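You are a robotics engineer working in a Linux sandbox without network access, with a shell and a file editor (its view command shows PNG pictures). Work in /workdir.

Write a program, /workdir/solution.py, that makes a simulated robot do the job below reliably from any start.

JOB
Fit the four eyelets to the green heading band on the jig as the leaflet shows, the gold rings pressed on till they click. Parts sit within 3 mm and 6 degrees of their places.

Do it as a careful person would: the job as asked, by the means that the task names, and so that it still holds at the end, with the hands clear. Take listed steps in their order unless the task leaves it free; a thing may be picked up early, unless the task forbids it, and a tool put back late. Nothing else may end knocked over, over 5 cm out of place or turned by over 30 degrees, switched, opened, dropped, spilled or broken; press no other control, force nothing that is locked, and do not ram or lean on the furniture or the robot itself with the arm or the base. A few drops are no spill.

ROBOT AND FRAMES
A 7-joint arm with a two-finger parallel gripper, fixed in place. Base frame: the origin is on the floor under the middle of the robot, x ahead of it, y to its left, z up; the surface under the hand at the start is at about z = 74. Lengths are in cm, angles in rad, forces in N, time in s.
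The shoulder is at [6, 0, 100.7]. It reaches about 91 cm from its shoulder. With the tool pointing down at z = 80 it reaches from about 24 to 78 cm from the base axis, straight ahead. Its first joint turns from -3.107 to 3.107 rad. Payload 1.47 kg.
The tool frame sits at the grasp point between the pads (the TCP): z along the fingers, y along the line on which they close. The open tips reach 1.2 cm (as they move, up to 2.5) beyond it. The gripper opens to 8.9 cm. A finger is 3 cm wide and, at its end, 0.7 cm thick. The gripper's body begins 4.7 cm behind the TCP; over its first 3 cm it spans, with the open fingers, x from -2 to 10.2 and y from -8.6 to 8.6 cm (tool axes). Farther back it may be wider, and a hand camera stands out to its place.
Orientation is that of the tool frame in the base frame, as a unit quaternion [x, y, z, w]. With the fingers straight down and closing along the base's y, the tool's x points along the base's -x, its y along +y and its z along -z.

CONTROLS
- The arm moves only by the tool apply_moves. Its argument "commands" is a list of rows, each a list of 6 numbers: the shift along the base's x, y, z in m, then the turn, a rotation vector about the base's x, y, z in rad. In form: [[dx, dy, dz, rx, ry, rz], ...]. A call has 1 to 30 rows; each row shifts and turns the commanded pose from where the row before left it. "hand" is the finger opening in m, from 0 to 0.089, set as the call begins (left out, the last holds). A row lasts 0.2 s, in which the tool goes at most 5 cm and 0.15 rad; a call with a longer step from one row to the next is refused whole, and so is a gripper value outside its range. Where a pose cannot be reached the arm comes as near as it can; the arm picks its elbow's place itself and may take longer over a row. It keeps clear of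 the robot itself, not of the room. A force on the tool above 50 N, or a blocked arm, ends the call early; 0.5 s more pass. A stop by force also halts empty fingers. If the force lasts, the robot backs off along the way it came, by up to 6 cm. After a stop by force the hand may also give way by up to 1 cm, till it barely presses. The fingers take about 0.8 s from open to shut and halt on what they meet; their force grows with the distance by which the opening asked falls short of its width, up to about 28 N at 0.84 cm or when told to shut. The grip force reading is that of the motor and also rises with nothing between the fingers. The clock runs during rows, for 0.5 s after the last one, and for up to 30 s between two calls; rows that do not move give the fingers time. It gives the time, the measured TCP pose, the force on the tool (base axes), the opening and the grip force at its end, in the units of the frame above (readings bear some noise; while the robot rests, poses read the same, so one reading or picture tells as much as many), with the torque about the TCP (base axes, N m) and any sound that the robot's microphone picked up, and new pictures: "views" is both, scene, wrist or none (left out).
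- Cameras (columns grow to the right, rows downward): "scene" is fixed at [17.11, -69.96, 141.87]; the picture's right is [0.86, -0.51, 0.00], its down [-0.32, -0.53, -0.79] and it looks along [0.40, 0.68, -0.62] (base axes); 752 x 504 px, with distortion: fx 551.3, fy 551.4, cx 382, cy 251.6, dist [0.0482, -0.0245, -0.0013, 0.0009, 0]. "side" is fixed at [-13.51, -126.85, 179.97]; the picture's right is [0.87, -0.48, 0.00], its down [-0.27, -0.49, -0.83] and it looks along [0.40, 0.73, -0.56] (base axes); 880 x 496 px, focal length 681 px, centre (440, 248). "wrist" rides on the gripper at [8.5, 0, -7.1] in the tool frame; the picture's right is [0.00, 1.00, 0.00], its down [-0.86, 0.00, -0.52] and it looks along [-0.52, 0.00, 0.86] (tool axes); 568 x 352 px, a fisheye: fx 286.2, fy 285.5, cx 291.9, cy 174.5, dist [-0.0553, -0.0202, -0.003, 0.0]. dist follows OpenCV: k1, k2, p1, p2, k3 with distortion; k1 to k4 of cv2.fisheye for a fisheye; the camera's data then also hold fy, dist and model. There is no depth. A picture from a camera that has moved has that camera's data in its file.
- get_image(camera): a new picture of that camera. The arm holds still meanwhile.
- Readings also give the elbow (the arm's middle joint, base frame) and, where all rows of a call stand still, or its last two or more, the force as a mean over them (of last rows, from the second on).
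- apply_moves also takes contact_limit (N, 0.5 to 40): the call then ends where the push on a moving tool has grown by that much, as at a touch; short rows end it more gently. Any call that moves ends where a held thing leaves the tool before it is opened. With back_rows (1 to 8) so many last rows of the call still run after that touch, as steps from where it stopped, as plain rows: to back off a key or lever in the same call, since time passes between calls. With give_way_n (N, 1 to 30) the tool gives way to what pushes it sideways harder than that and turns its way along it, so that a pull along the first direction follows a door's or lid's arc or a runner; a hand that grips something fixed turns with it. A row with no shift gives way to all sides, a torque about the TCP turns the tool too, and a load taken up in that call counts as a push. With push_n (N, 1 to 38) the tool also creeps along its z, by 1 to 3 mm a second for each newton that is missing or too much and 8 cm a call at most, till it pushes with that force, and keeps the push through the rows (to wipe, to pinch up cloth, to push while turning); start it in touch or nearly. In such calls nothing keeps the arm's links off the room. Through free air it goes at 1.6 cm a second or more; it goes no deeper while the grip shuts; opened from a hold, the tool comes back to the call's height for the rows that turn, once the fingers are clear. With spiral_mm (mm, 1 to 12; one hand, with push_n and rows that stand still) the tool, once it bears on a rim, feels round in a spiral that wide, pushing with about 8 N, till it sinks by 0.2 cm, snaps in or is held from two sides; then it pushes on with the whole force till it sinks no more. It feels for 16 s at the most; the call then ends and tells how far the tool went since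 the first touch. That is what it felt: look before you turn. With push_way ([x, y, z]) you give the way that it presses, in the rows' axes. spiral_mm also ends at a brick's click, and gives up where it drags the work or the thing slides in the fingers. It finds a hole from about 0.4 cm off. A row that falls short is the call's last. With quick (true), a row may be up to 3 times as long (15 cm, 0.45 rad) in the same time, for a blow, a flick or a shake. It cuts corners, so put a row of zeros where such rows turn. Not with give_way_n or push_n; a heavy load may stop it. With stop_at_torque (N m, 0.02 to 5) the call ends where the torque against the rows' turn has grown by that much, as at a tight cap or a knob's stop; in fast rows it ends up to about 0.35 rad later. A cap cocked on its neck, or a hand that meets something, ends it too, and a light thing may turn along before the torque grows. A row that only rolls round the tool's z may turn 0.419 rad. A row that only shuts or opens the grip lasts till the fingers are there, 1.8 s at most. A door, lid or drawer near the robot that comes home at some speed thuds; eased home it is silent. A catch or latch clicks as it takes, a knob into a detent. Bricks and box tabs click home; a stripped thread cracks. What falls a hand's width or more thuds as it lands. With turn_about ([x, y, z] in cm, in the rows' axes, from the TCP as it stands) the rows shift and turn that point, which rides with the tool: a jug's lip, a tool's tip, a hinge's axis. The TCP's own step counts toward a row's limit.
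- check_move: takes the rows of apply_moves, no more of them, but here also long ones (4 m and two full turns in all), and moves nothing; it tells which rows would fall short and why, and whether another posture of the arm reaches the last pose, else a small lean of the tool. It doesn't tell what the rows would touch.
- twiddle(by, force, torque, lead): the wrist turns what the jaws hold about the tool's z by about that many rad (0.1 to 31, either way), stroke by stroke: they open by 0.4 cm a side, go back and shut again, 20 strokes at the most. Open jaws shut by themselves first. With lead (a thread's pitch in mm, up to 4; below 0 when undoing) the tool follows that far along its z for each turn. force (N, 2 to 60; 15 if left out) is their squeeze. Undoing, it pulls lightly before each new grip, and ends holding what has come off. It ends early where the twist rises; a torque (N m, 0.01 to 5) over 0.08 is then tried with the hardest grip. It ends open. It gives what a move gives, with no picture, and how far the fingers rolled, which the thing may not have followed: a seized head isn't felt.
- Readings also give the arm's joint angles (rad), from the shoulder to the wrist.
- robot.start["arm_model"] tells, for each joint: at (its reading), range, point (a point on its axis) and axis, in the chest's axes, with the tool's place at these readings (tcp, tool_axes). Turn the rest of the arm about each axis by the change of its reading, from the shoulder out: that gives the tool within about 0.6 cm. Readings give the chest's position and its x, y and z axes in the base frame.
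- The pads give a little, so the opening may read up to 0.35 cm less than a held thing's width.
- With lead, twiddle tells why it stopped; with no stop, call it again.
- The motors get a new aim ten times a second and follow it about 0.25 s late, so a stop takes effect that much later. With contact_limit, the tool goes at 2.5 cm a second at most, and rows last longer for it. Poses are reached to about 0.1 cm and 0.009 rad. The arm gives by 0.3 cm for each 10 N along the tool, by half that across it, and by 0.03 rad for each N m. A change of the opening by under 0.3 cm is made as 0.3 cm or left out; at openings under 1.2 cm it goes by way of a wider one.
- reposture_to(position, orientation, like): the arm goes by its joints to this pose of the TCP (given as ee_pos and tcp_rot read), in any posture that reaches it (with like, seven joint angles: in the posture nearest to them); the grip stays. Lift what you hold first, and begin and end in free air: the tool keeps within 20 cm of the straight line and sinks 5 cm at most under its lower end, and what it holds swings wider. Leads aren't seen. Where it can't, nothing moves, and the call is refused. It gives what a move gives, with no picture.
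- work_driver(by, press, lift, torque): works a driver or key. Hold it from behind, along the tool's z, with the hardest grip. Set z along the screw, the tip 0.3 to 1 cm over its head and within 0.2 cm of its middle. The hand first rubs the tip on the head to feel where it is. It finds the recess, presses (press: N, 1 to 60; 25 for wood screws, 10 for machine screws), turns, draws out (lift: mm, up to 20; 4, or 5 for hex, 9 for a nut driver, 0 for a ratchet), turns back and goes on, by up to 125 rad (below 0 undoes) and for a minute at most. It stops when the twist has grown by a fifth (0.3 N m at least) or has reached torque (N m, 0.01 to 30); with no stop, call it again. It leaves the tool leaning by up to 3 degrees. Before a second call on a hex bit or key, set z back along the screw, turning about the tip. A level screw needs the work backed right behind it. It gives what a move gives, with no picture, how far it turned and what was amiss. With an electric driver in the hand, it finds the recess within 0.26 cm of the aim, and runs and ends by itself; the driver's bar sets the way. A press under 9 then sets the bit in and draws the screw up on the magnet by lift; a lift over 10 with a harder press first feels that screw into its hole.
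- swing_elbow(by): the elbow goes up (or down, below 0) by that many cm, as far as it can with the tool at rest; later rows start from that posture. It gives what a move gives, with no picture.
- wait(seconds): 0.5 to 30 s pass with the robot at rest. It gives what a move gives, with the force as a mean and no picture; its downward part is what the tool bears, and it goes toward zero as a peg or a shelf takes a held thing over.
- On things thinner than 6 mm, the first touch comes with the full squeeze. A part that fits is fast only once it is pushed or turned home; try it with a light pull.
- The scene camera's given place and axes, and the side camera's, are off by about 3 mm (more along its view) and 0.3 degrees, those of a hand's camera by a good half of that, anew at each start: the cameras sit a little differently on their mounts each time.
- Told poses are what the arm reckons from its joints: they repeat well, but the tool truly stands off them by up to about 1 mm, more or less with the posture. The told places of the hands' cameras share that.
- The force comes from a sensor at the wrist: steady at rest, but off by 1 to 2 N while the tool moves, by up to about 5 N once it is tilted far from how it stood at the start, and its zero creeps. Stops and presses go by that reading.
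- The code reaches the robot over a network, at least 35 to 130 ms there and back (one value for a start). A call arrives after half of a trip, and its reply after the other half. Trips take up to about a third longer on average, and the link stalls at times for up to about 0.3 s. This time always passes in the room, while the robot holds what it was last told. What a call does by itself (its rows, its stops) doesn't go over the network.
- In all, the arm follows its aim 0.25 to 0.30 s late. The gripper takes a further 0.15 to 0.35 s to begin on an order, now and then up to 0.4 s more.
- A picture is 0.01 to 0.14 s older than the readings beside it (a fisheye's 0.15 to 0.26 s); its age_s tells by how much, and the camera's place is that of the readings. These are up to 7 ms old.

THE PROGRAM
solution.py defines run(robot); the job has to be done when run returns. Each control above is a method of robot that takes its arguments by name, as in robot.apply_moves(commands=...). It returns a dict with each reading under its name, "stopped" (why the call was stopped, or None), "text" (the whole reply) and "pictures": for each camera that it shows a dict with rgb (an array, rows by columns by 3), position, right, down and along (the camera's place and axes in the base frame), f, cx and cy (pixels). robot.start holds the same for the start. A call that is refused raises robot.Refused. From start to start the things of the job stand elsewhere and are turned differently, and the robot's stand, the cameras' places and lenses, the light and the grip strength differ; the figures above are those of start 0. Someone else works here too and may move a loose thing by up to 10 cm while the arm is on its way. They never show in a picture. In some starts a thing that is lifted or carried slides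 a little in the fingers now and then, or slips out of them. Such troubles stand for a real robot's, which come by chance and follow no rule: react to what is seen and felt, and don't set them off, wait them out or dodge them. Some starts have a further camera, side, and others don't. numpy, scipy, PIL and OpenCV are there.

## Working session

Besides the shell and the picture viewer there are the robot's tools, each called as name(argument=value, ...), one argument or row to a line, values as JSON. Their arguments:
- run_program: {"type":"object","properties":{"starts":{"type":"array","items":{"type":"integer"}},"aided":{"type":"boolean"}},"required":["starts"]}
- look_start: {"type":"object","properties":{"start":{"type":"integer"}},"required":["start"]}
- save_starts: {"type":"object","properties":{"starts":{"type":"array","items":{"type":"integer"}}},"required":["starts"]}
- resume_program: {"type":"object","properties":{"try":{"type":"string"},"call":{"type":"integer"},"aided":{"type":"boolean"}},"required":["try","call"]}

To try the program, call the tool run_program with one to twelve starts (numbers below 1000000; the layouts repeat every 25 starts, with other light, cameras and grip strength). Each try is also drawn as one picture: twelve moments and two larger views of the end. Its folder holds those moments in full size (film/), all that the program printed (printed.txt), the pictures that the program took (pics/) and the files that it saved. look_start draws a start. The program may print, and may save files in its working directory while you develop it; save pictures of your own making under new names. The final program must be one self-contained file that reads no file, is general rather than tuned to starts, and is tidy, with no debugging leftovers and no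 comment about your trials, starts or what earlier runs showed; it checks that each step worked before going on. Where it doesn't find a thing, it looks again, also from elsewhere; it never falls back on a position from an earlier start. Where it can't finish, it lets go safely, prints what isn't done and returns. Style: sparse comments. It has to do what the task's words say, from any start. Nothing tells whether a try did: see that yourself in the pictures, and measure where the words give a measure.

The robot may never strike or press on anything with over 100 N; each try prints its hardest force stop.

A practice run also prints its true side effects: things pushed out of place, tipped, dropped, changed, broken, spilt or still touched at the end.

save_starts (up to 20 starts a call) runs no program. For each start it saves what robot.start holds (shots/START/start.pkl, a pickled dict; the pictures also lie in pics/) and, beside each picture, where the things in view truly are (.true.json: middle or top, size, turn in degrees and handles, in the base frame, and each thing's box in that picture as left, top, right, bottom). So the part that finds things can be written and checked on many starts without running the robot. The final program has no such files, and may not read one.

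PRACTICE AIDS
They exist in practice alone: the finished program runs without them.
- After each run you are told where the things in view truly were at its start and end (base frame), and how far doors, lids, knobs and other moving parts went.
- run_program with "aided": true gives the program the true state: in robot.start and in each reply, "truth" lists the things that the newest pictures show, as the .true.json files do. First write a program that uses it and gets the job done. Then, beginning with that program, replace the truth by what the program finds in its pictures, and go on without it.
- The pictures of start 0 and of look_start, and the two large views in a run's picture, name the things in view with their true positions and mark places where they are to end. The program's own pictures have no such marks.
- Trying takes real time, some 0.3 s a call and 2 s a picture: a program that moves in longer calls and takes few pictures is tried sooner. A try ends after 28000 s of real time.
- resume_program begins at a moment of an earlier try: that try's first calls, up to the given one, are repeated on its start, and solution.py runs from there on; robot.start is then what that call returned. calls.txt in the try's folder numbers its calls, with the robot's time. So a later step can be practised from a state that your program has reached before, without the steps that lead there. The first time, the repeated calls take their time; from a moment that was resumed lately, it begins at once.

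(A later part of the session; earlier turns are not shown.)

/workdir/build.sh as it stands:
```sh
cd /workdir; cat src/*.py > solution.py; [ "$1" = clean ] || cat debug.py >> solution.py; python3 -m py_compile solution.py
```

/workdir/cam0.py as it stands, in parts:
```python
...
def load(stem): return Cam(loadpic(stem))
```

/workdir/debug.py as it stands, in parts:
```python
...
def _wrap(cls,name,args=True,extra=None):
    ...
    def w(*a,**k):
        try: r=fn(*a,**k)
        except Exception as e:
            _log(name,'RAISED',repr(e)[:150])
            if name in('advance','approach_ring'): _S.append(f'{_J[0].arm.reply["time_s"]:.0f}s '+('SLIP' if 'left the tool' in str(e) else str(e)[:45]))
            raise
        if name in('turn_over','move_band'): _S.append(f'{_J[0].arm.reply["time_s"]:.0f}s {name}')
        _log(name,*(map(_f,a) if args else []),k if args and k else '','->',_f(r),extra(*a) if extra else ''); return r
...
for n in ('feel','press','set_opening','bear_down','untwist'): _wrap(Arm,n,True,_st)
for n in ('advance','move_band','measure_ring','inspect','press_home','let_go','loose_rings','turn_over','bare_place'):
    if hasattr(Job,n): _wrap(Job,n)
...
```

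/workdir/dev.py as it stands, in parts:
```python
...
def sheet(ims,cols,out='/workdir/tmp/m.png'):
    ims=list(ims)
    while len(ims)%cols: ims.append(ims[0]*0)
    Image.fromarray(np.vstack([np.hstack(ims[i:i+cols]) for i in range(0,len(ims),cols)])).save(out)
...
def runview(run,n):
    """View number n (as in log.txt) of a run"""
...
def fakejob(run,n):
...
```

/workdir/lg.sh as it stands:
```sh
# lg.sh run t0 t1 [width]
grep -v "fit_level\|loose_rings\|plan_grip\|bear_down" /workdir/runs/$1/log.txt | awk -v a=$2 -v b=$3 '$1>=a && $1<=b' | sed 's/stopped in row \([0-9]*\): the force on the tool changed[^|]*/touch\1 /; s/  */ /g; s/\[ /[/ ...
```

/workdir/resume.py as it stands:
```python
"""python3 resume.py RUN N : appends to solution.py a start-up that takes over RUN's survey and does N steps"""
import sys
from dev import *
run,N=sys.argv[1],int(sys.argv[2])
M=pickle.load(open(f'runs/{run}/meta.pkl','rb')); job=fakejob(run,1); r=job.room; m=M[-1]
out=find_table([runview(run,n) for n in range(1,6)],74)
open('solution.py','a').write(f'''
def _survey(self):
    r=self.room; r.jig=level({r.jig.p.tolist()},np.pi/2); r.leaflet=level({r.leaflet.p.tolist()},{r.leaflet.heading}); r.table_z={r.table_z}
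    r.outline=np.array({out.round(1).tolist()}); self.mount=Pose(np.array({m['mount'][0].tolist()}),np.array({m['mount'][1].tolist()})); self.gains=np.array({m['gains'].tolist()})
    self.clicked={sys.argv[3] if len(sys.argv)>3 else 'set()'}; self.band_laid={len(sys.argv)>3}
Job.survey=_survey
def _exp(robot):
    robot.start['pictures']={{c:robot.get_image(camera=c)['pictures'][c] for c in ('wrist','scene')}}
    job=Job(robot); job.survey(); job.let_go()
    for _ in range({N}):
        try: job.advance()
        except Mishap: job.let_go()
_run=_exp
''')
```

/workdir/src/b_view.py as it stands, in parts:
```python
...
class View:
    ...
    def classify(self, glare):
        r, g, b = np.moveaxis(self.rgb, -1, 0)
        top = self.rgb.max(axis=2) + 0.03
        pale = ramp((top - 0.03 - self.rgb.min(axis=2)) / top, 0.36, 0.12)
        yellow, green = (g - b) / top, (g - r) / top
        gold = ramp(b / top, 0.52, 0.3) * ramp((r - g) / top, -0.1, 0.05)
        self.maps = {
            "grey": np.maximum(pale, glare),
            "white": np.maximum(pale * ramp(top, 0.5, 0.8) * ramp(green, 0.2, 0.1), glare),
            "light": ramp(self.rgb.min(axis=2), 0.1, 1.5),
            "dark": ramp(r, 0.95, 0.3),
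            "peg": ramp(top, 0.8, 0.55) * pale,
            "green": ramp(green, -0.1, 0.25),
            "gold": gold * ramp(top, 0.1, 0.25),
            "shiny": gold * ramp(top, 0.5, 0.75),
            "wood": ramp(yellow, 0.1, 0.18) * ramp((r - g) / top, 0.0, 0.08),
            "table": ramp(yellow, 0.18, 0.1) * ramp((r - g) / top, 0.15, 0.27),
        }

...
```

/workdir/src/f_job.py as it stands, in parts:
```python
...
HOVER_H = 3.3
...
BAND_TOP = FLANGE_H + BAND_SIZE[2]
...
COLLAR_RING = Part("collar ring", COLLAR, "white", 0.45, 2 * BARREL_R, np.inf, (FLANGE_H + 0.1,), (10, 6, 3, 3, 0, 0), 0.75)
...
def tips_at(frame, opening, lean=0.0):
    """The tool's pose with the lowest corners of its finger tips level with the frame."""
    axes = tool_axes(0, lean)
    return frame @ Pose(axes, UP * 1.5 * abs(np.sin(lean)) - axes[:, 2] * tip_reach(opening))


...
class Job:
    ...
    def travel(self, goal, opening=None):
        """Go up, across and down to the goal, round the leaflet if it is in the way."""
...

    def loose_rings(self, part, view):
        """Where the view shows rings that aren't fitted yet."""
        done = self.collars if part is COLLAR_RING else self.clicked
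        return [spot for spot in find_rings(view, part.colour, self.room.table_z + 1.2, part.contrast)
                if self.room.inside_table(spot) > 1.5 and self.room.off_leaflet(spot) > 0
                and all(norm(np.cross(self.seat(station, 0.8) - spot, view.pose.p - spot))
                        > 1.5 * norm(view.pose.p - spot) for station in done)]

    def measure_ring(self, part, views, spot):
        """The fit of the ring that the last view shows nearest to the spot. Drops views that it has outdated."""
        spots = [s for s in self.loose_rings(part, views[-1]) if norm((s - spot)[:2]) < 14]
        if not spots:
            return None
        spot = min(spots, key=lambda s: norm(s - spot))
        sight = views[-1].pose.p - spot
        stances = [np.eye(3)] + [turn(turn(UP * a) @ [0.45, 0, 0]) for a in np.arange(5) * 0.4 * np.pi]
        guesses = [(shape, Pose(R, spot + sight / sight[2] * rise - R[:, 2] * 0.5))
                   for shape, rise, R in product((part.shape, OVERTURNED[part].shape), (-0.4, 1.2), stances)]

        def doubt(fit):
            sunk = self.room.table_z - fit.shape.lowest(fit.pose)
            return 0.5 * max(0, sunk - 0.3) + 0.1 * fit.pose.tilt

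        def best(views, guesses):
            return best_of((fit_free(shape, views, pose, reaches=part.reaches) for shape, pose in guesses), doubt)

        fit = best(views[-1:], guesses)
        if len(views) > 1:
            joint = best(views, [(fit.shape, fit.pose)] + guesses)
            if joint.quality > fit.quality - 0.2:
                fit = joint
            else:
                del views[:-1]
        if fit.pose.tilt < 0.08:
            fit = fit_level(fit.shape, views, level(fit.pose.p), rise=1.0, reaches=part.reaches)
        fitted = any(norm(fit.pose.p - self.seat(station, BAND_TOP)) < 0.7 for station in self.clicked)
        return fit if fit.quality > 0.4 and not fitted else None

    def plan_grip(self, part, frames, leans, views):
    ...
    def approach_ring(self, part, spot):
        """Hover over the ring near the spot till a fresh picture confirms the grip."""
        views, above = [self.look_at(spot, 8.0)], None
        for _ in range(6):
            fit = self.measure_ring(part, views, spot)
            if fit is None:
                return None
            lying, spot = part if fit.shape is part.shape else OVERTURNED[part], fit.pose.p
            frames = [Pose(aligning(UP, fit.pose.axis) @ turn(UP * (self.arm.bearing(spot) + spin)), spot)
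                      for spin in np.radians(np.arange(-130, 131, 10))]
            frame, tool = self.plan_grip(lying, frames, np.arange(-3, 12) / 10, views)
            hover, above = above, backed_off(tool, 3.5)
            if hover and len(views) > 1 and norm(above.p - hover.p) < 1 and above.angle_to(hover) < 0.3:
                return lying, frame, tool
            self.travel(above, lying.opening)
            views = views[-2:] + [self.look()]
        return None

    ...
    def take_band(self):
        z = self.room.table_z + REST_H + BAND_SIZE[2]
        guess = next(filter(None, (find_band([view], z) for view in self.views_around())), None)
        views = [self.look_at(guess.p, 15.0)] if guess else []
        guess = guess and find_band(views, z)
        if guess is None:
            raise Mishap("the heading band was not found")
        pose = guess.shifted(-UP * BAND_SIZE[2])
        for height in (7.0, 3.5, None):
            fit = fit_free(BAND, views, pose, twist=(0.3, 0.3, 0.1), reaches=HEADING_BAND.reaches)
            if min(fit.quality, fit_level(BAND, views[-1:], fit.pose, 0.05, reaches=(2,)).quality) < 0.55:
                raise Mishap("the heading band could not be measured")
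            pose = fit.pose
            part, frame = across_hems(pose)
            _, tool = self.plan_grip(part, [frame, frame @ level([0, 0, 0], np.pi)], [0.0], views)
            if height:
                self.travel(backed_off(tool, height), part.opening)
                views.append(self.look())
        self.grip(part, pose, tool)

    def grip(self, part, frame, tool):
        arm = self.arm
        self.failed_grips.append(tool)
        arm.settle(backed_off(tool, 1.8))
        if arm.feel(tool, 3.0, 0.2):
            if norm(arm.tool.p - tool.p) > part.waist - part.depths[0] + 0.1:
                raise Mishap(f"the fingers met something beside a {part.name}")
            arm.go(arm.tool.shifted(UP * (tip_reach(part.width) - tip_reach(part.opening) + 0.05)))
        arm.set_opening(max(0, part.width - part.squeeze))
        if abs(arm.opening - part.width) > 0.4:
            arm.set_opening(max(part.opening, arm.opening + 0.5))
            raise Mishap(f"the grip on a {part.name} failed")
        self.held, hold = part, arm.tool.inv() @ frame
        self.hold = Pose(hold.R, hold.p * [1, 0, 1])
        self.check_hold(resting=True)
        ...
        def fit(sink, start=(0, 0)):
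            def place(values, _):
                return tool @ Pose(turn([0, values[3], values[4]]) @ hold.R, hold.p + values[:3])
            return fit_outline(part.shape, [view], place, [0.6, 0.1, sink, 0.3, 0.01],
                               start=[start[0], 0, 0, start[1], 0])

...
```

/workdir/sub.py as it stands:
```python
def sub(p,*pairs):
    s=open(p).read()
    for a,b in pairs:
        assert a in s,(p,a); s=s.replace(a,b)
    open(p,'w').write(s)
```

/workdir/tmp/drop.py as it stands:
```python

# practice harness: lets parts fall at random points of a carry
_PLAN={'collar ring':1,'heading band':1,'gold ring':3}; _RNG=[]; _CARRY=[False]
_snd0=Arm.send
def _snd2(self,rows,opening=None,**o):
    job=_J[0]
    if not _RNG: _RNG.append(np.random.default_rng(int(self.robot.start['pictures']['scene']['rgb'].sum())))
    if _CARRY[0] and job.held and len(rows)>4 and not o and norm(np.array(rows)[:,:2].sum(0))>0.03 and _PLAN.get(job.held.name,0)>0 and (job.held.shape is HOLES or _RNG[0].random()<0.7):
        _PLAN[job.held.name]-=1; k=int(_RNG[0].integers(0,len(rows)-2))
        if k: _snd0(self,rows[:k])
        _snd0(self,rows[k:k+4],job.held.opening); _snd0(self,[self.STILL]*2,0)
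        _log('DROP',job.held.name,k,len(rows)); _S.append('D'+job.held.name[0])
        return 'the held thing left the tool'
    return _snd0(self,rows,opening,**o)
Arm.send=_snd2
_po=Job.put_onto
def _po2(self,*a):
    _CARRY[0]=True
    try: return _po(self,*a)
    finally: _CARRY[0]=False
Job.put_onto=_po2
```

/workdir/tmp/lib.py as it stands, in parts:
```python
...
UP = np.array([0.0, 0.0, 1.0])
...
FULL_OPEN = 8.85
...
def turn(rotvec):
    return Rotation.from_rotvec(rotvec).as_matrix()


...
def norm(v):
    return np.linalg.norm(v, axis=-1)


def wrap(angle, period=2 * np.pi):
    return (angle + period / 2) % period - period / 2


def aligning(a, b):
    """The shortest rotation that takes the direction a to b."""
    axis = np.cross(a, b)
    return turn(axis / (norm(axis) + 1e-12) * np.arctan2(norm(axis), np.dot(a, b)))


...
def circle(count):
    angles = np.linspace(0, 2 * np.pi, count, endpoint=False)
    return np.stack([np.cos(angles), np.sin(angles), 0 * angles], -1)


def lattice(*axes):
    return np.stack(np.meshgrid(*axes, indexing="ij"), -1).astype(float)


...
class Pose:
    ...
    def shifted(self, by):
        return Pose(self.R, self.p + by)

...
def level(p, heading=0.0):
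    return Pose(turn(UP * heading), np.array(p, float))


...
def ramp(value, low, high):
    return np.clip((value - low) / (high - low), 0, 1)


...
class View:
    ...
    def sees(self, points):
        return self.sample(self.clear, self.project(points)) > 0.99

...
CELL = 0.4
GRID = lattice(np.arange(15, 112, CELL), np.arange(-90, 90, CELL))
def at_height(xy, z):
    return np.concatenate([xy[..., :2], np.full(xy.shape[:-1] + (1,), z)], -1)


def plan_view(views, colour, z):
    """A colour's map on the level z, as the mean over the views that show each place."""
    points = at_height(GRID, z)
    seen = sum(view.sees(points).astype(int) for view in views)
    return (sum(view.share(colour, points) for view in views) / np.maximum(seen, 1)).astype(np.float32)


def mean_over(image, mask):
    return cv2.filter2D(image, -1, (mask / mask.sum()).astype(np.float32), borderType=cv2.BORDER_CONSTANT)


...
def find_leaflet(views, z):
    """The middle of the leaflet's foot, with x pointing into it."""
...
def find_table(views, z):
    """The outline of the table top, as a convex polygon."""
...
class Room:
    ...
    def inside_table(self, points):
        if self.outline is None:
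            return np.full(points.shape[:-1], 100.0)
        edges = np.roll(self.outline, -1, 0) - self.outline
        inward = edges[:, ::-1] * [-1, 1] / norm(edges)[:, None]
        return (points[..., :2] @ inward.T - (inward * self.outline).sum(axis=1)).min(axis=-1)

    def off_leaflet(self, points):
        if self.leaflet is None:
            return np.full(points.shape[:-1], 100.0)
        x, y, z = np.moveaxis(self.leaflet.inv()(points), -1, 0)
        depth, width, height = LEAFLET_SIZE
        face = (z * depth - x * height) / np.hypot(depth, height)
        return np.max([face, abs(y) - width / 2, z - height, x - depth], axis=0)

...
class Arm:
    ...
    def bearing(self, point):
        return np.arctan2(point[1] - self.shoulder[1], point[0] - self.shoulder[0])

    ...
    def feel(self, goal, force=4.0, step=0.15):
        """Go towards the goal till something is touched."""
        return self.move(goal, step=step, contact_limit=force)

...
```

resume_program(
  try="019_start37",
  call=166,
  aided=true,
)

```text
start 37: the program ran to its end; ended at 331 s after 59 calls; force stops 0; side effects: none; picture: runs/021_start37/film.png
truly, at the start (base frame, cm): collar ring middle [55.4, 24.8, 74.7], turned -102.0 degrees; collar ring middle [48.0, 39.6, 74.7], turned 159.0 degrees; collar ring middle [47.0, 24.1, 74.7], turned -167.0 degrees; collar ring middle [67.4, 48.1, 74.7], turned -169.0 degrees; heading band middle [73.2, 0.0, 75.8], turned -90.0 degrees; face ring middle [60.5, -32.2, 75.3], turned -87.0 degrees; face ring middle [60.2, -39.5, 75.3], turned -90.0 degrees; face ring middle [69.7, -30.9, 75.3], turned -92.0 degrees; face ring middle [69.9, -39.4, 75.3], turned -92.0 degrees
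truly, at the end (base frame, cm): collar ring middle [60.2, -5.1, 76.2], turned -66.0 degrees; collar ring middle [60.2, -15.0, 76.2], turned 100.0 degrees; collar ring middle [60.2, 15.0, 76.2], turned 177.0 degrees; collar ring middle [60.2, 5.0, 76.2], turned 169.0 degrees; heading band middle [60.2, -0.1, 76.1], turned -90.0 degrees; face ring middle [60.5, -32.2, 75.3], turned -87.0 degrees; face ring middle [60.2, -39.5, 75.3], turned -90.0 degrees; face ring middle [69.7, -30.9, 75.3], turned -92.0 degrees; face ring middle [69.9, -39.4, 75.3], turned -92.0 degrees; eyelet leaflet middle [94.7, 9.1, 87.3], turned -81.0 degrees
296s move_band; 331s move_band cpu 8
```

```bash
cd /workdir && sh lg.sh 021_start37 247 340 230 | grep -v "advance\|let_go"
```

```text
 264.6 inspect -> {'band muddle': [-15.0, -5.0, 5.0, 15.0]} 
 274.6 GRIP heading band HOLES [61.08 -0.11 76.82] t23 true ([61.0, 0.0, 76.7], 21) hold P[0. 0. 1.59] ax[0. 0.18 -0.98] h0.00
 279.3 feel P[61.36 -0.12 78.2] ax[-0.22 0. -0.98] h1.56 3.00 0.20 -> None | [61.3, -0.15, 78.26] F[-0.5, -0.3, 0.7] w7.23 g0.1 
 280.7 set_opening 5.52 -> None | [61.63, -0.17, 78.34] F[5.8, -0.2, 0.7] w6.0 g11.1 
 280.7 check_hold {'resting': True} -> [V11wr, 0.07] P[0.04 -0.06 1.78] ax[0.01 0.18 -0.98] h0.00 w6.0 last F(P[61.2 -0.12 76.61] ax[0.39 0. 0.92] h1.56 HOLES v[-0.01 -0.06 0. -0.01 0.] q0.71 a0.44)
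 285.7 check_hold -> [V12wr, 0.08] P[0.02 -0.12 1.78] ax[0.01 0.18 -0.98] h0.01 w6.0 last F(P[73.11 -0.08 78.88] ax[0. 0. 1.] h1.57 HOLES v[-0.02 -0.07 -0. -0. 0.] q0.65 a0.54)
 292.3 feel P[72.96 -0.11 75.31] ax[0.18 0.02 -0.98] h1.58 {'step': 0.25} -> touch12 | [73.0, -0.14, 77.54] F[-0.3, 0.1, 0.8] w6.0 g10.5 
 293.7 set_opening 7.27 -> None | [72.97, -0.14, 77.51] F[-0.3, -0.1, 0.6] w7.29 g0.1 
 295.6 move_band {'onto_collars': False} -> None 
 301.7 inspect -> {'collar': [-15.0, -5.0, 5.0, 15.0]} 
 313.3 GRIP heading band HOLES [73.23 -0.03 75.77] t0 true ([73.2, 0.0, 75.8], 0) hold P[0. 0. 1.61] ax[0. 0. -1.] h3.14
 317.9 feel P[73.23 -0.03 77.2] ax[-0. -0. -1.] h-1.57 3.00 0.20 -> None | [73.21, -0.06, 77.18] F[0.0, -0.2, 0.7] w7.29 g0.0 
 319.3 set_opening 5.55 -> None | [73.22, -0.06, 77.2] F[0.0, -0.4, 0.5] w6.0 g10.8 
 319.3 check_hold {'resting': True} -> [V20wr, 0.07] P[-0.04 0.05 1.61] ax[0.01 -0. -1.] h-3.14 w6.0 last F(P[73.17 -0.02 75.59] ax[0. -0.01 1.] h1.58 HOLES v[-0.01 0.05 0. -0.01 -0.] q0.94 a0.68)
 324.5 check_hold -> [V21wr, 0.03] P[-0.03 0.03 1.61] ax[0.01 -0. -1.] h-3.14 w6.0 last F(P[60.19 -0.09 79.22] ax[0.01 0. 1.] h1.57 HOLES v[0.01 -0.01 -0. 0.01 -0.] q0.89 a0.71)
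 329.6 feel P[60.23 -0.08 77.24] ax[0. -0.01 -1.] h-1.57 -> touch13 | [60.29, -0.08, 77.69] F[0.1, -0.1, 1.5] w6.0 g10.8 
 331.0 set_opening 7.30 -> None | [60.28, -0.08, 77.68] F[-0.2, -0.1, 0.7] w7.32 g0.0 
 331.0 put_onto P[60.2 -0.06 75.93] ax[0. 0. 1.] h1.57 0.97 0.35 -> None h=0.14 J[0.305, 0.532, -0.325, 1.939, 0.234, 0.705, 1.414]
 331.0 move_band {'onto_collars': True} -> None 
```

```bash
cd /workdir && rm -rf tmp/src_v2 && cp -r src tmp/src_v2 && sed -i "s/_PLAN={'collar ring':1,'heading band':1,'gold ring':3}/_PLAN={'collar ring':3,'heading band':1,'gold ring':2}/" tmp/drop.py && sh build.sh && cat tmp/drop.py >> solution.py && python3 -m py_compile solution.py && echo ok
```

```text
ok
```

run_program(
  starts=[38,39,51,52,54,55,57,58],
  aided=true,
)

```text
start 38: the program ran to its end; ended at 694 s after 460 calls; force stops 0; side effects: none; picture: runs/022_start38/film.png
truly, at the start (base frame, cm): collar ring middle [46.3, 34.1, 74.7], turned 29.0 degrees; collar ring middle [64.2, 41.6, 75.6], turned -158.0 degrees; collar ring middle [76.3, 36.6, 74.7], turned -108.0 degrees; collar ring middle [81.5, 17.7, 74.7], turned 128.0 degrees; heading band middle [68.2, 0.0, 75.8], turned -90.0 degrees; face ring middle [55.8, -33.2, 75.3], turned -92.0 degrees; face ring middle [55.4, -40.2, 75.3], turned -93.0 degrees; face ring middle [64.4, -31.0, 75.3], turned -93.0 degrees; face ring middle [64.3, -40.0, 75.3], turned -86.0 degrees
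truly, at the end (base frame, cm): collar ring middle [55.1, -15.0, 76.2], turned -29.0 degrees; collar ring middle [55.2, 15.0, 76.2], turned -173.0 degrees; collar ring middle [55.2, 5.0, 76.2], turned -98.0 degrees; collar ring middle [55.2, -5.0, 76.2], turned 109.0 degrees; heading band middle [55.2, 0.1, 76.1], turned -90.0 degrees; face ring middle [55.2, 5.0, 76.7], turned -67.0 degrees; face ring middle [55.1, -15.0, 76.7], turned -40.0 degrees; face ring middle [55.2, 15.0, 76.7], turned -9.0 degrees; face ring middle [55.2, -5.0, 76.7], turned -27.0 degrees; eyelet leaflet middle [91.4, -10.8, 87.3], turned -83.0 degrees
All four eyelets are fitted and have clicked.
Dc; 156s SLIP; Dc; 186s SLIP; Dc; 214s SLIP; Dh; 284s SLIP; 331s move_band; 370s move_band; Dg; 402s SLIP; Dg; 431s SLIP; 454s the grip on a gold ring failed; snap25; snap17; snap16; snap26 cpu 49

start 39: the program ran to its end; ended at 847 s after 566 calls; force stops 0; side effects: none; picture: runs/022_start39/film.png
truly, at the start (base frame, cm): collar ring middle [60.4, 53.4, 74.7], turned -160.0 degrees; collar ring middle [70.9, 31.8, 74.7], turned 163.0 degrees; collar ring middle [42.1, 40.0, 74.7], turned -67.0 degrees; collar ring middle [54.4, 38.7, 75.6], turned 96.0 degrees; heading band middle [68.2, 5.0, 75.8], turned -90.0 degrees; face ring middle [55.1, -26.1, 75.3], turned -91.0 degrees; face ring middle [56.0, -34.8, 75.3], turned -92.0 degrees; face ring middle [64.3, -27.7, 75.3], turned -89.0 degrees; face ring middle [64.0, -34.4, 75.3], turned -85.0 degrees; eyelet leaflet middle [87.6, -1.4, 87.3], turned -87.0 degrees
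truly, at the end (base frame, cm): collar ring middle [55.1, 0.0, 76.2], turned 154.0 degrees; collar ring middle [55.2, -10.0, 76.2], turned 126.0 degrees; collar ring middle [55.2, 10.0, 76.2], turned -125.0 degrees; collar ring middle [55.2, 20.0, 76.2], turned 143.0 degrees; heading band middle [55.3, 5.1, 76.1], turned -90.0 degrees; face ring middle [55.2, -10.0, 76.7], turned 100.0 degrees; face ring middle [55.2, 20.0, 76.7], turned -14.0 degrees; face ring middle [55.2, 10.0, 76.7], turned -11.0 degrees; face ring middle [55.1, 0.0, 76.7], turned -17.0 degrees; eyelet leaflet middle [87.6, -1.4, 87.3], turned -87.0 degrees
All four eyelets are fitted and have clicked.
75s SLIP; Dc; 104s SLIP; Dc; 134s SLIP; Dc; 161s SLIP; Dh; 328s SLIP; Dg; 355s SLIP; 441s turn_over; Dg; 475s SLIP; 544s turn_over; 621s turn_over; snap20; snap22; snap24; snap22 cpu 57

start 51: the program ran to its end; ended at 664 s after 508 calls; force stops 0; side effects: none; picture: runs/022_start51/film.png
truly, at the start (base frame, cm): collar ring middle [45.9, 19.7, 74.7], turned -178.0 degrees; collar ring middle [63.8, 18.6, 75.6], turned 99.0 degrees; collar ring middle [68.9, 35.4, 74.7], turned -123.0 degrees; collar ring middle [88.6, 16.6, 74.7], turned 77.0 degrees; heading band middle [68.2, -10.0, 75.8], turned -90.0 degrees; face ring middle [55.2, -41.5, 75.3], turned -90.0 degrees; face ring middle [54.5, -50.7, 75.3], turned -91.0 degrees; face ring middle [64.3, -40.8, 75.3], turned -94.0 degrees; face ring middle [64.2, -49.8, 75.3], turned -96.0 degrees
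truly, at the end (base frame, cm): collar ring middle [55.2, -25.0, 76.2], turned 129.0 degrees; collar ring middle [63.8, 18.6, 75.6], turned 99.0 degrees; collar ring middle [68.9, 35.4, 74.7], turned -123.0 degrees; collar ring middle [63.2, -14.0, 74.7], turned -4.0 degrees; heading band middle [68.2, -10.0, 75.8], turned -90.0 degrees; face ring middle [55.2, -41.5, 75.3], turned -90.0 degrees; face ring middle [54.5, -50.7, 75.3], turned -91.0 degrees; face ring middle [64.3, -40.8, 75.3], turned -94.0 degrees; face ring middle [64.2, -49.8, 75.3], turned -96.0 degrees; fabric bolt middle [96.2, 40.0, 76.1], turned -94.0 degrees
Not done: 3 collar rings are not on their pegs, the band is not on the jig, 4 gold rings are not pressed home (no loose collar ring was found).
Dc; 76s SLIP; Dc; 109s SLIP; Dc; 156s SLIP; 279s no loose collar ring was found; 352s no loose collar ring was found; 426s no loose collar ring was found; 505s no loose collar ring was found; 578s no loose collar ring was found; 660s no loose collar ring was found cpu 73

start 52: the program ran to its end; ended at 642 s after 431 calls; force stops 0; side effects: none; picture: runs/022_start52/film.png
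truly, at the start (base frame, cm): collar ring middle [81.5, 30.9, 74.7], turned -49.0 degrees; collar ring middle [73.5, 26.4, 74.7], turned 96.0 degrees; collar ring middle [40.2, 27.6, 74.7], turned -92.0 degrees; collar ring middle [41.4, 6.7, 74.7], turned -39.0 degrees; heading band middle [68.2, 0.0, 75.8], turned -90.0 degrees; face ring middle [55.1, -32.8, 75.3], turned -91.0 degrees; face ring middle [55.2, -39.5, 75.3], turned -90.0 degrees; face ring middle [64.1, -31.5, 75.3], turned -87.0 degrees; face ring middle [65.1, -38.8, 75.3], turned -90.0 degrees
truly, at the end (base frame, cm): collar ring middle [55.1, 5.0, 76.2], turned -64.0 degrees; collar ring middle [55.1, -5.0, 76.2], turned 71.0 degrees; collar ring middle [55.2, 15.0, 76.2], turned -95.0 degrees; collar ring middle [55.2, -15.0, 76.2], turned -63.0 degrees; heading band middle [55.2, -0.1, 76.1], turned -90.0 degrees; face ring middle [55.2, -15.0, 76.7], turned 171.0 degrees; face ring middle [55.1, -5.0, 76.7], turned -23.0 degrees; face ring middle [55.2, 15.0, 76.7], turned -1.0 degrees; face ring middle [55.1, 5.0, 76.7], turned -37.0 degrees; eyelet leaflet middle [90.1, 0.0, 87.3], turned -84.0 degrees
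All four eyelets are fitted and have clicked.
Dc; 90s SLIP; Dc; 116s SLIP; Dc; 145s SLIP; Dh; 314s SLIP; 350s move_band; Dg; 381s SLIP; Dg; 413s SLIP; snap20; snap20; snap24; snap13 cpu 45

start 54: the program ran to its end; ended at 588 s after 466 calls; force stops 0; side effects: none; picture: runs/022_start54/film.png
truly, at the start (base frame, cm): collar ring middle [61.6, 49.1, 74.7], turned 48.0 degrees; collar ring middle [45.8, 32.8, 74.7], turned 20.0 degrees; collar ring middle [45.5, 15.1, 74.7], turned -50.0 degrees; collar ring middle [80.4, 37.6, 74.7], turned -55.0 degrees; heading band middle [68.2, 0.0, 75.8], turned -90.0 degrees; face ring middle [55.2, -31.5, 75.3], turned -90.0 degrees; face ring middle [54.7, -38.7, 75.3], turned -92.0 degrees; face ring middle [64.2, -31.8, 75.3], turned -90.0 degrees; face ring middle [64.2, -39.8, 75.3], turned -90.0 degrees
truly, at the end (base frame, cm): collar ring middle [55.3, -15.0, 76.2], turned -11.0 degrees; collar ring middle [55.2, 4.9, 76.2], turned -13.0 degrees; collar ring middle [48.2, -0.2, 74.7], turned -65.0 degrees; collar ring middle [55.2, -5.0, 76.2], turned -142.0 degrees; heading band middle [68.2, 0.0, 75.8], turned -90.0 degrees; face ring middle [55.2, -31.5, 75.3], turned -90.0 degrees; face ring middle [54.7, -38.7, 75.3], turned -92.0 degrees; face ring middle [64.2, -31.8, 75.3], turned -90.0 degrees; face ring middle [64.2, -39.8, 75.3], turned -90.0 degrees
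Not done: 1 collar rings are not on their pegs, the band is not on the jig, 4 gold rings are not pressed home (no loose collar ring was found).
Dc; 71s SLIP; Dc; 104s SLIP; Dc; 139s SLIP; 223s SLIP; 357s no loose collar ring was found; 403s no loose collar ring was found; 448s no loose collar ring was found; 492s no loose collar ring was found; 538s no loose collar ring was found; 585s no loose collar ring was found cpu 61

start 55: the program ran to its end; ended at 612 s after 418 calls; force stops 0; side effects: none; picture: runs/022_start55/film.png
truly, at the start (base frame, cm): collar ring middle [56.9, 29.2, 75.4], turned -148.0 degrees; collar ring middle [44.2, -0.8, 74.7], turned 74.0 degrees; collar ring middle [47.4, 32.7, 74.7], turned 73.0 degrees; collar ring middle [76.8, 19.5, 74.7], turned -144.0 degrees; heading band middle [68.2, 0.0, 75.8], turned -90.0 degrees; face ring middle [54.6, -30.3, 75.3], turned -91.0 degrees; face ring middle [55.7, -39.8, 75.3], turned -93.0 degrees; face ring middle [64.2, -31.8, 75.3], turned -90.0 degrees; face ring middle [64.5, -40.1, 75.3], turned -90.0 degrees
truly, at the end (base frame, cm): collar ring middle [55.1, -5.0, 76.2], turned 127.0 degrees; collar ring middle [55.2, -15.0, 76.2], turned 57.0 degrees; collar ring middle [55.2, 15.0, 76.2], turned 16.0 degrees; collar ring middle [55.2, 5.0, 76.2], turned -156.0 degrees; heading band middle [55.1, -0.1, 76.1], turned -90.0 degrees; face ring middle [55.2, 15.0, 76.7], turned 2.0 degrees; face ring middle [55.2, -15.0, 76.7], turned -57.0 degrees; face ring middle [55.2, 5.0, 76.7], turned -15.0 degrees; face ring middle [55.1, -5.0, 76.7], turned -21.0 degrees; eyelet leaflet middle [88.4, -12.1, 87.3], turned -83.0 degrees
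All four eyelets are fitted and have clicked.
Dc; 78s SLIP; Dc; 104s SLIP; Dc; 129s SLIP; Dh; 318s SLIP; Dg; 348s SLIP; Dg; 379s SLIP; snap17; snap24; snap18; snap24 cpu 42

start 57: the program ran to its end; ended at 653 s after 448 calls; force stops 0; side effects: none; picture: runs/022_start57/film.png
truly, at the start (base frame, cm): collar ring middle [77.3, 29.8, 74.7], turned -167.0 degrees; collar ring middle [42.6, 24.1, 74.7], turned 157.0 degrees; collar ring middle [35.5, 37.6, 74.7], turned -109.0 degrees; collar ring middle [62.9, 31.2, 75.5], turned 20.0 degrees; heading band middle [68.2, 0.0, 75.8], turned -90.0 degrees; face ring middle [54.6, -30.6, 75.3], turned -93.0 degrees; face ring middle [55.2, -39.5, 75.3], turned -90.0 degrees; face ring middle [63.9, -31.4, 75.3], turned -80.0 degrees; face ring middle [64.0, -38.0, 75.3], turned -89.0 degrees
truly, at the end (base frame, cm): collar ring middle [55.2, 5.0, 76.2], turned 173.0 degrees; collar ring middle [55.2, -15.0, 76.2], turned 112.0 degrees; collar ring middle [55.2, 15.0, 76.2], turned 146.0 degrees; collar ring middle [55.1, -5.0, 76.2], turned 6.0 degrees; heading band middle [55.2, 0.0, 76.1], turned -90.0 degrees; face ring middle [55.2, -15.0, 76.7], turned 34.0 degrees; face ring middle [55.2, 5.0, 76.7], turned -17.0 degrees; face ring middle [55.2, 15.0, 76.7], turned -3.0 degrees; face ring middle [55.1, -5.0, 76.7], turned -21.0 degrees; eyelet leaflet middle [88.0, -0.9, 87.3], turned -105.0 degrees
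All four eyelets are fitted and have clicked.
Dc; 106s SLIP; 173s turn_over; Dc; 239s SLIP; Dc; 271s SLIP; Dh; 369s SLIP; Dg; 398s SLIP; Dg; 436s SLIP; snap18; snap18; snap13; snap21 cpu 49

start 58: the program ran to its end; ended at 468 s after 297 calls; force stops 0; side effects: none; picture: runs/022_start58/film.png
truly, at the start (base frame, cm): collar ring middle [53.9, 37.5, 75.4], turned 149.0 degrees; collar ring middle [56.4, 52.0, 75.5], turned 127.0 degrees; collar ring middle [72.7, 35.0, 74.7], turned 78.0 degrees; collar ring middle [59.9, 62.1, 74.7], turned 33.0 degrees; heading band middle [68.2, 10.0, 75.8], turned -90.0 degrees; face ring middle [55.2, -21.5, 75.3], turned -90.0 degrees; face ring middle [55.1, -30.1, 75.3], turned -96.0 degrees; face ring middle [64.3, -20.4, 75.3], turned -96.0 degrees; face ring middle [63.8, -30.6, 75.3], turned -89.0 degrees
truly, at the end (base frame, cm): collar ring middle [55.1, 5.0, 76.2], turned 119.0 degrees; collar ring middle [55.2, 15.1, 76.2], turned 99.0 degrees; collar ring middle [55.2, -5.0, 76.2], turned 97.0 degrees; collar ring middle [55.2, 25.0, 76.2], turned -55.0 degrees; heading band middle [63.2, 9.9, 75.5], turned -90.0 degrees; face ring middle [55.2, -21.5, 75.3], turned -90.0 degrees; face ring middle [55.1, -30.1, 75.3], turned -96.0 degrees; face ring middle [64.3, -20.4, 75.3], turned -96.0 degrees; face ring middle [63.8, -30.6, 75.3], turned -89.0 degrees; eyelet leaflet middle [89.7, 7.0, 87.3], turned -80.0 degrees
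Not done: 0 collar rings are not on their pegs, the band is not on the jig, 4 gold rings are not pressed home (the fingers met something beside a heading band).
Dc; 80s SLIP; Dc; 108s SLIP; Dc; 208s SLIP; Dh; 351s SLIP; 372s the fingers met something beside a heading ba; 394s the fingers met something beside a heading ba; 419s the fingers met something beside a heading ba; 441s the fingers met something beside a heading ba; 464s the fingers met something beside a heading ba cpu 49
```

```bash
cd /workdir && cat > mr.sh <<'EOF'
# mr.sh run t0 t1 : ring measurements
awk -v a=$2 -v b=$3 '$1>=a && $1<=b' /workdir/runs/$1/log.txt | grep "measure\|DROP\|GRIP\|RAISED\|turn_over\|inspect" | grep -v "advance\|put_onto" | sed 's/  */ /g; s/\[ /[/g; s/ \]/]/g; s/measure_ring [a-z]* ring/MR/; s/ v\[[^]]*\]//; s/wr//g; s/ h-\?0\.[0-9]* / /; s/hold P.*//' | cut -c1-${4:-140}
EOF
sh mr.sh 022_start51 156 280; echo; sh mr.sh 022_start54 300 360; python3 - <<'EOF'
from dev import *
ims=[]
for run,t0,t1 in (('022_start51',215,280),('022_start54',300,360)):
    ns=[int(m[1]) for l in open(f'runs/{run}/log.txt') if t0<float(l.split()[0])<t1 and (m:=re.search(r'measure_ring.*V(\d+)wr\]',l))][:3]
    for n in ns:
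        v=runview(run,n); im=cv2.resize(v.raw,None,fx=.75,fy=.75,interpolation=cv2.INTER_AREA); cv2.putText(im,f'{n} {v.reply["time_s"]}',(3,14),0,.45,(255,255,0)); ims.append(im)
sheet(ims,3)
EOF
```

```text
 156.4 DROP collar ring 15 30
 166.6 inspect -> {'peg': [-15.0, -5.0, 5.0, 15.0]} 
 169.0 MR [V44] [63.8 19.2 75.19] -> F(P[63.62 18.66 74.68] ax[0. -0. 1.] COLLAR q0.70 a0.89) 
 171.3 MR [V44, V45] [63.62 18.66 74.68] -> None 
 173.5 MR [V46] [46.6 19.2 75.19] -> F(P[45.71 19.72 73.75] ax[0. 0. 1.] COLLAR q0.81 a0.85) 
 175.8 MR [V46, V47] [45.71 19.72 73.75] -> F(P[45.78 19.73 73.87] ax[0. 0. 1.] COLLAR q0.83 a0.80) 
 175.8 GRIP collar ring COLLAR [45.78 19.73 74.55] t0 true ([45.9, 19.7, 74.7], 0) 
 206.5 inspect -> {'collar': [-15.0], 'peg': [-5.0, 5.0, 15.0]} 
 208.9 MR [V53] [63.8 19.2 75.19] -> F(P[63.57 18.63 74.63] ax[0. 0. 1.] COLLAR q0.71 a0.90) 
 211.2 MR [V53, V54] [63.57 18.63 74.63] -> None 
 214.2 MR [V55] [63. -13.6 75.19] -> F(P[63. -13.91 73.84] ax[0. -0. 1.] COLLAR q0.67 a0.81) 
 216.7 MR [V55, V56] [63. -13.91 73.84] -> None 
 219.9 MR [V58] [64.6 20.8 75.19] -> F(P[63.54 18.6 74.63] ax[0. -0. 1.] COLLAR q0.70 a0.89) 
 222.8 MR [V58, V59] [63.54 18.6 74.63] -> None 
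 225.7 MR [V60] [63. -13.2 75.19] -> F(P[63.01 -13.91 73.85] ax[0. -0. 1.] COLLAR q0.68 a0.84) 
 228.2 MR [V60, V61] [63.01 -13.91 73.85] -> None 
 234.5 MR [V64] [68.6 34.8 75.19] -> F(P[68.8 35.46 73.83] ax[-0. -0. 1.] COLLAR q0.80 a0.82) 
 236.9 MR [V64, V65] [68.8 35.46 73.83] -> None 
 238.8 MR [V67] [69. 36.4 75.19] -> F(P[68.8 35.46 73.83] ax[-0. -0. 1.] COLLAR q0.76 a0.85) 
 241.0 MR [V67, V68] [68.8 35.46 73.83] -> None 
 243.8 MR [V69] [77.8 48.8 75.19] -> None 
 259.0 MR [V78] [80.6 -1.2 75.19] -> None 
 276.8 MR [V85] [67.8 33.6 75.19] -> F(P[68.84 35.53 73.95] ax[-0. 0. 1.] COLLAR q0.81 a0.75) 
 279.1 MR [V85, V86] [68.84 35.53 73.95] -> None 

 318.8 inspect -> {'collar': [-15.0, -5.0, 5.0], 'peg': [15.0]} 
 321.0 MR [V90] [48.6 -0.8 75.19] -> F(P[48.08 -0.12 73.8] ax[0. -0. 1.] COLLAR q0.87 a0.85) 
 323.3 MR [V90, V91] [48.08 -0.12 73.8] -> None 
 329.0 MR [V95] [48.2 0. 75.19] -> F(P[48.11 -0.16 73.82] ax[0. 0. 1.] COLLAR q0.88 a0.85) 
 331.3 MR [V95, V96] [48.11 -0.16 73.82] -> None 
 347.4 MR [V106] [83. -14.4 75.19] -> None 
```

View /workdir/tmp/m.png

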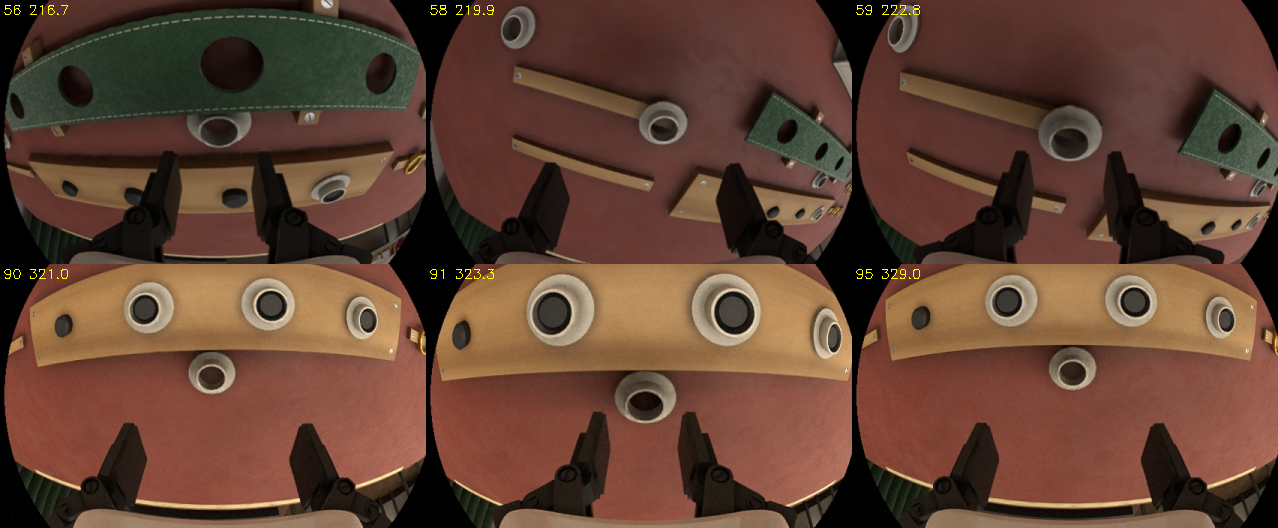

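```bash
cd /workdir && cat > tmp/t7.py <<'EOF'
import sys; sys.path.insert(0,'/workdir')
from dev import *
from multiprocessing import Pool
def work(d):
    run=os.path.basename(d); M=pickle.load(open(d+'/meta.pkl','rb')); job=fakejob(run,1); out=[]
    job.room.outline=find_table([runview(run,n) for n in range(1,6)],74)
    for m in M[:90]:
        v=runview(run,m['n']); r,g,b=np.moveaxis(v.rgb,-1,0); top=v.rgb.max(axis=2)+0.03
        pale=ramp((top-0.03-v.rgb.min(axis=2))/top,0.36,0.12)*ramp((g-r)/top,.2,.1); glare=ramp(cv2.blur(v.raw.min(axis=2).astype('f4'),(3,3)),205,230)
        v.maps['w2']=np.maximum(pale*ramp(top,.3,.5),glare)
        v.maps['w3']=np.maximum(ramp((top-0.03-v.rgb.min(axis=2))/top,0.33,0.2)*ramp((g-r)/top,.2,.1)*ramp(top,.3,.5),glare)
        for c,name in (('white','collar ring'),('w2','collar ring'),('w3','collar ring'),('gold','face ring')):
            x,y=np.moveaxis(lattice(*[np.arange(-14,15)*CELL]*2),-1,0)
            radius,sector=np.hypot(x,y),np.round(np.arctan2(y,x)/np.pi*3)%6
            image=plan_view([v],c,75.2)
            ring,around=(np.sort([mean_over(image,band&(sector==k)) for k in range(6)],axis=0) for band in (abs(radius-1.8)<0.45,abs(radius-4.3)<1))
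            score=ring[:5].mean(axis=0)-around[3:].mean(axis=0)
            far=(job.room.inside_table(GRID)>1.5)&(job.room.off_leaflet(at_height(GRID,75.2))>0)
            for t in m['truth']:
                if t['name']==name:
                    p=np.array(t['centre']); dist=norm(GRID-p[:2]); far&=dist>4
                    if v.sees(p+2.4*circle(8)).all():
                        D=norm(v.pose.p-p); out.append((c,'fixed' if m['camera']!='wrist' else 'close' if D<16 else 'mid' if D<24 else 'far',score[dist<2.5].max(),run,m['n']))
            out.append((c,'false '+m['camera'][0],score[far].max(),run,m['n']))
    return out
cv2.setNumThreads(1)
R=sum(Pool(2).map(work,sorted(glob.glob('runs/022*'))),[])
pickle.dump(R,open('tmp/blob.pkl','wb'))
for c in ('white','w2','w3','gold'):
    for k in ('close','mid','far','fixed','false w','false s'):
        A=[r[2] for r in R if r[:2]==(c,k)]; print(c,k,len(A),np.percentile(A,[0,2,10,50,90,98,100]).round(2))
EOF
time python3 tmp/t7.py
```

```text
white close 87 [0.06 0.14 0.36 0.58 0.76 0.86 0.88]
white mid 435 [-0.03  0.05  0.19  0.75  0.88  0.92  0.99]
white far 589 [-0.06  0.08  0.35  0.78  0.95  0.98  1.  ]
white fixed 270 [-0.27 -0.    0.    0.89  0.96  0.98  0.99]
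white false w 652 [0.   0.08 0.12 0.2  0.37 0.52 0.72]
white false s 68 [0.15 0.17 0.18 0.3  0.38 0.43 0.5 ]
w2 close 87 [0.11 0.23 0.58 0.74 0.87 0.9  0.92]
w2 mid 435 [-0.06  0.12  0.29  0.81  0.93  0.97  0.99]
w2 far 589 [-0.04  0.16  0.45  0.89  0.98  0.99  1.  ]
w2 fixed 270 [-0.25 -0.    0.    0.96  0.99  1.    1.  ]
w2 false w 652 [0.   0.1  0.13 0.2  0.37 0.5  0.66]
w2 false s 68 [0.14 0.15 0.17 0.3  0.36 0.61 0.76]
w3 close 87 [0.15 0.24 0.6  0.78 0.9  0.95 0.96]
w3 mid 435 [-0.06  0.15  0.3   0.88  0.95  0.98  1.  ]
w3 far 589 [-0.08  0.14  0.41  0.91  0.99  1.    1.  ]
w3 fixed 270 [-0.24  0.    0.    0.97  1.    1.    1.  ]
w3 false w 652 [0.   0.11 0.16 0.25 0.4  0.54 0.67]
w3 false s 68 [0.14 0.15 0.18 0.3  0.38 0.63 0.77]
gold close 14 [0.54 0.54 0.55 0.73 0.77 0.8  0.81]
gold mid 29 [0.49 0.51 0.53 0.63 0.72 0.79 0.81]
gold far 412 [0.29 0.34 0.44 0.59 0.68 0.71 0.79]
gold fixed 272 [-0.    0.    0.3   0.49  0.61  0.65  0.68]
gold false w 652 [0.01 0.04 0.06 0.12 0.24 0.3  0.52]
gold false s 68 [0.04 0.05 0.08 0.16 0.25 0.27 0.28]
real	3m0.882s
user	5m49.110s
sys	0m7.019s
```

```bash
cd /workdir && python3 - <<'EOF'
from sub import sub
sub('src/b_view.py',('pale * ramp(top, 0.5, 0.8)','pale * ramp(top, 0.3, 0.5)'))
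sub('src/f_job.py',('''        """The fit of the ring that the last view shows nearest to the spot. Drops views that it has outdated."""
        spots = [s for s in self.loose_rings(part, views[-1]) if norm((s - spot)[:2]) < 14]
        if not spots:
            return None
        spot = min(spots, key=lambda s: norm(s - spot))
        sight''','''        """The fit of the ring that the last view shows at the spot, or else nearest to it."""
        spots = [s for s in self.loose_rings(part, views[-1]) if norm((s - spot)[:2]) < 14] + [spot]
        spots.sort(key=lambda s: 3.0 if s is spot else norm((s - spot)[:2]))
        return next(filter(None, (self.fit_ring(part, views, s) for s in spots[:2])), None)

    def fit_ring(self, part, views, spot):
        """Tries the ring in several stances, either way up. Drops views that the last one has outdated."""
        sight'''),
('''        fitted = any(norm(fit.pose.p - self.seat(station, BAND_TOP)) < 0.7 for station in self.clicked)
        return fit if fit.quality > 0.4 and not fitted else None
''','''        fitted = any(norm(fit.pose.p - seat) < 0.7 for seat in self.filled_seats(part))
        return fit if fit.quality > 0.4 and not fitted else None
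'''),
('''    def loose_rings(self, part, view):
''','''    def filled_seats(self, part):
        if part is COLLAR_RING:
            return [self.seat(station) for station in self.collars]
        return [self.seat(station, BAND_TOP) for station in self.clicked]

    def loose_rings(self, part, view):
'''),
('''        done = self.collars if part is COLLAR_RING else self.clicked
''',''),
('''                and all(norm(np.cross(self.seat(station, 0.8) - spot, view.pose.p - spot))
                        > 1.5 * norm(view.pose.p - spot) for station in done)]
''','''                and all(norm(np.cross(seat + 0.4 * UP - spot, view.pose.p - spot)) > 1.5 * norm(view.pose.p - spot)
                        for seat in self.filled_seats(part))]
'''),
('''OVERTURNED[part], fit.pose.p
            frames = [Pose(aligning(UP, fit.pose.axis) @ turn(UP * (self.arm.bearing(spot) + spin)), spot)''',
'''OVERTURNED[part], fit.pose(0.5 * UP)
            frames = [Pose(aligning(UP, fit.pose.axis) @ turn(UP * (self.arm.bearing(spot) + spin)), fit.pose.p)'''),
('''        self.grip(part, pose, tool)

''','''        try:
            self.grip(part, pose, tool)
        except Mishap:
            if not self.holding and abs(pose.R[2, 1]) > 0.15:
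                self.drag_uphill(pose)
            raise

    def drag_uphill(self, band):
        """Hook the fingers into the inner holes of a leaning band and draw its lower hem free."""
        uphill = level(band.p, band.heading + np.sign(band.R[2, 1]) * np.pi / 2)
        tool = tips_at(level(uphill([-0.7, 0, 0]), wrap(uphill.heading, np.pi)), FULL_OPEN)
        self.travel(tool.shifted(UP * HOVER_H), FULL_OPEN)
        self.arm.feel(tool, 3.0, 0.25)
        self.arm.feel(self.arm.tool.shifted(4 * uphill.R[:, 0] + 0.2 * UP), 5.0, 0.3)

'''))
sub('debug.py',("if name in('turn_over','move_band')","if name in('turn_over','drag_uphill')"),("'move_band','measure_ring'","'move_band','drag_uphill','measure_ring'"))
EOF
cat > tmp/t8.py <<'EOF'
import sys; sys.path.insert(0,'/workdir')
from dev import *
fp=lib.find_pattern; S=[]
def spy(*a): r=fp(*a); S.append(r[1]); return r
lib.find_pattern=spy
for d in sorted(glob.glob('runs/01[789]*')+glob.glob('runs/022*')):
    run=os.path.basename(d); job=fakejob(run,1); L=find_leaflet([runview(run,n) for n in (2,3,4)],74)
    print(run[9:],(L.p-job.room.leaflet.p)[:2],round(L.heading-job.room.leaflet.heading,2),round(float(S[-1]),2),end='; ')
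EOF
python3 tmp/t8.py; grep -n " 35[0-4]\." runs/022_start58/calls.txt; sh build.sh && python3 resume.py 022_start58 3
```

```text
1 [0. 0.] -0.0 0.94; 2 [0. 0.] 0.0 0.89; 34 [0. 0.] 0.0 0.88; 7 [0. 0.] -0.0 0.89; 10 [0. 0.] 0.0 0.88; 13 [0. 0.] 0.0 0.94; 14 [0. 0.] 0.0 0.84; 25 [0. 0.] 0.0 0.92; 29 [0. 0.] 0.0 0.9; 3 [0. 0.] -0.0 0.91; 30 [0. 0.] -0.0 0.89; 8 [0. 0.] 0.0 0.87; 14 [0. 0.] 0.0 0.84; 25 [0. 0.] 0.0 0.92; 28 [0. 0.] -0.0 0.9; 31 [0. 0.] 0.0 0.92; 35 [0. 0.] 0.0 0.87; 37 [0. 0.] -0.0 0.88; 38 [0. 0.] 0.0 0.93; 39 [0. 0.] -0.0 0.88; 51 [0. 0.] -0.0 0.92; 52 [0. 0.] 0.0 0.88; 54 [-0.4  0.4] 0.0 0.9; 55 [0. 0.] -0.0 0.91; 57 [0. 0.] -0.0 0.89; 58 [0. 0.] 0.0 0.86; 222:222 351.3 s apply_moves
223:223 352.7 s apply_moves
```

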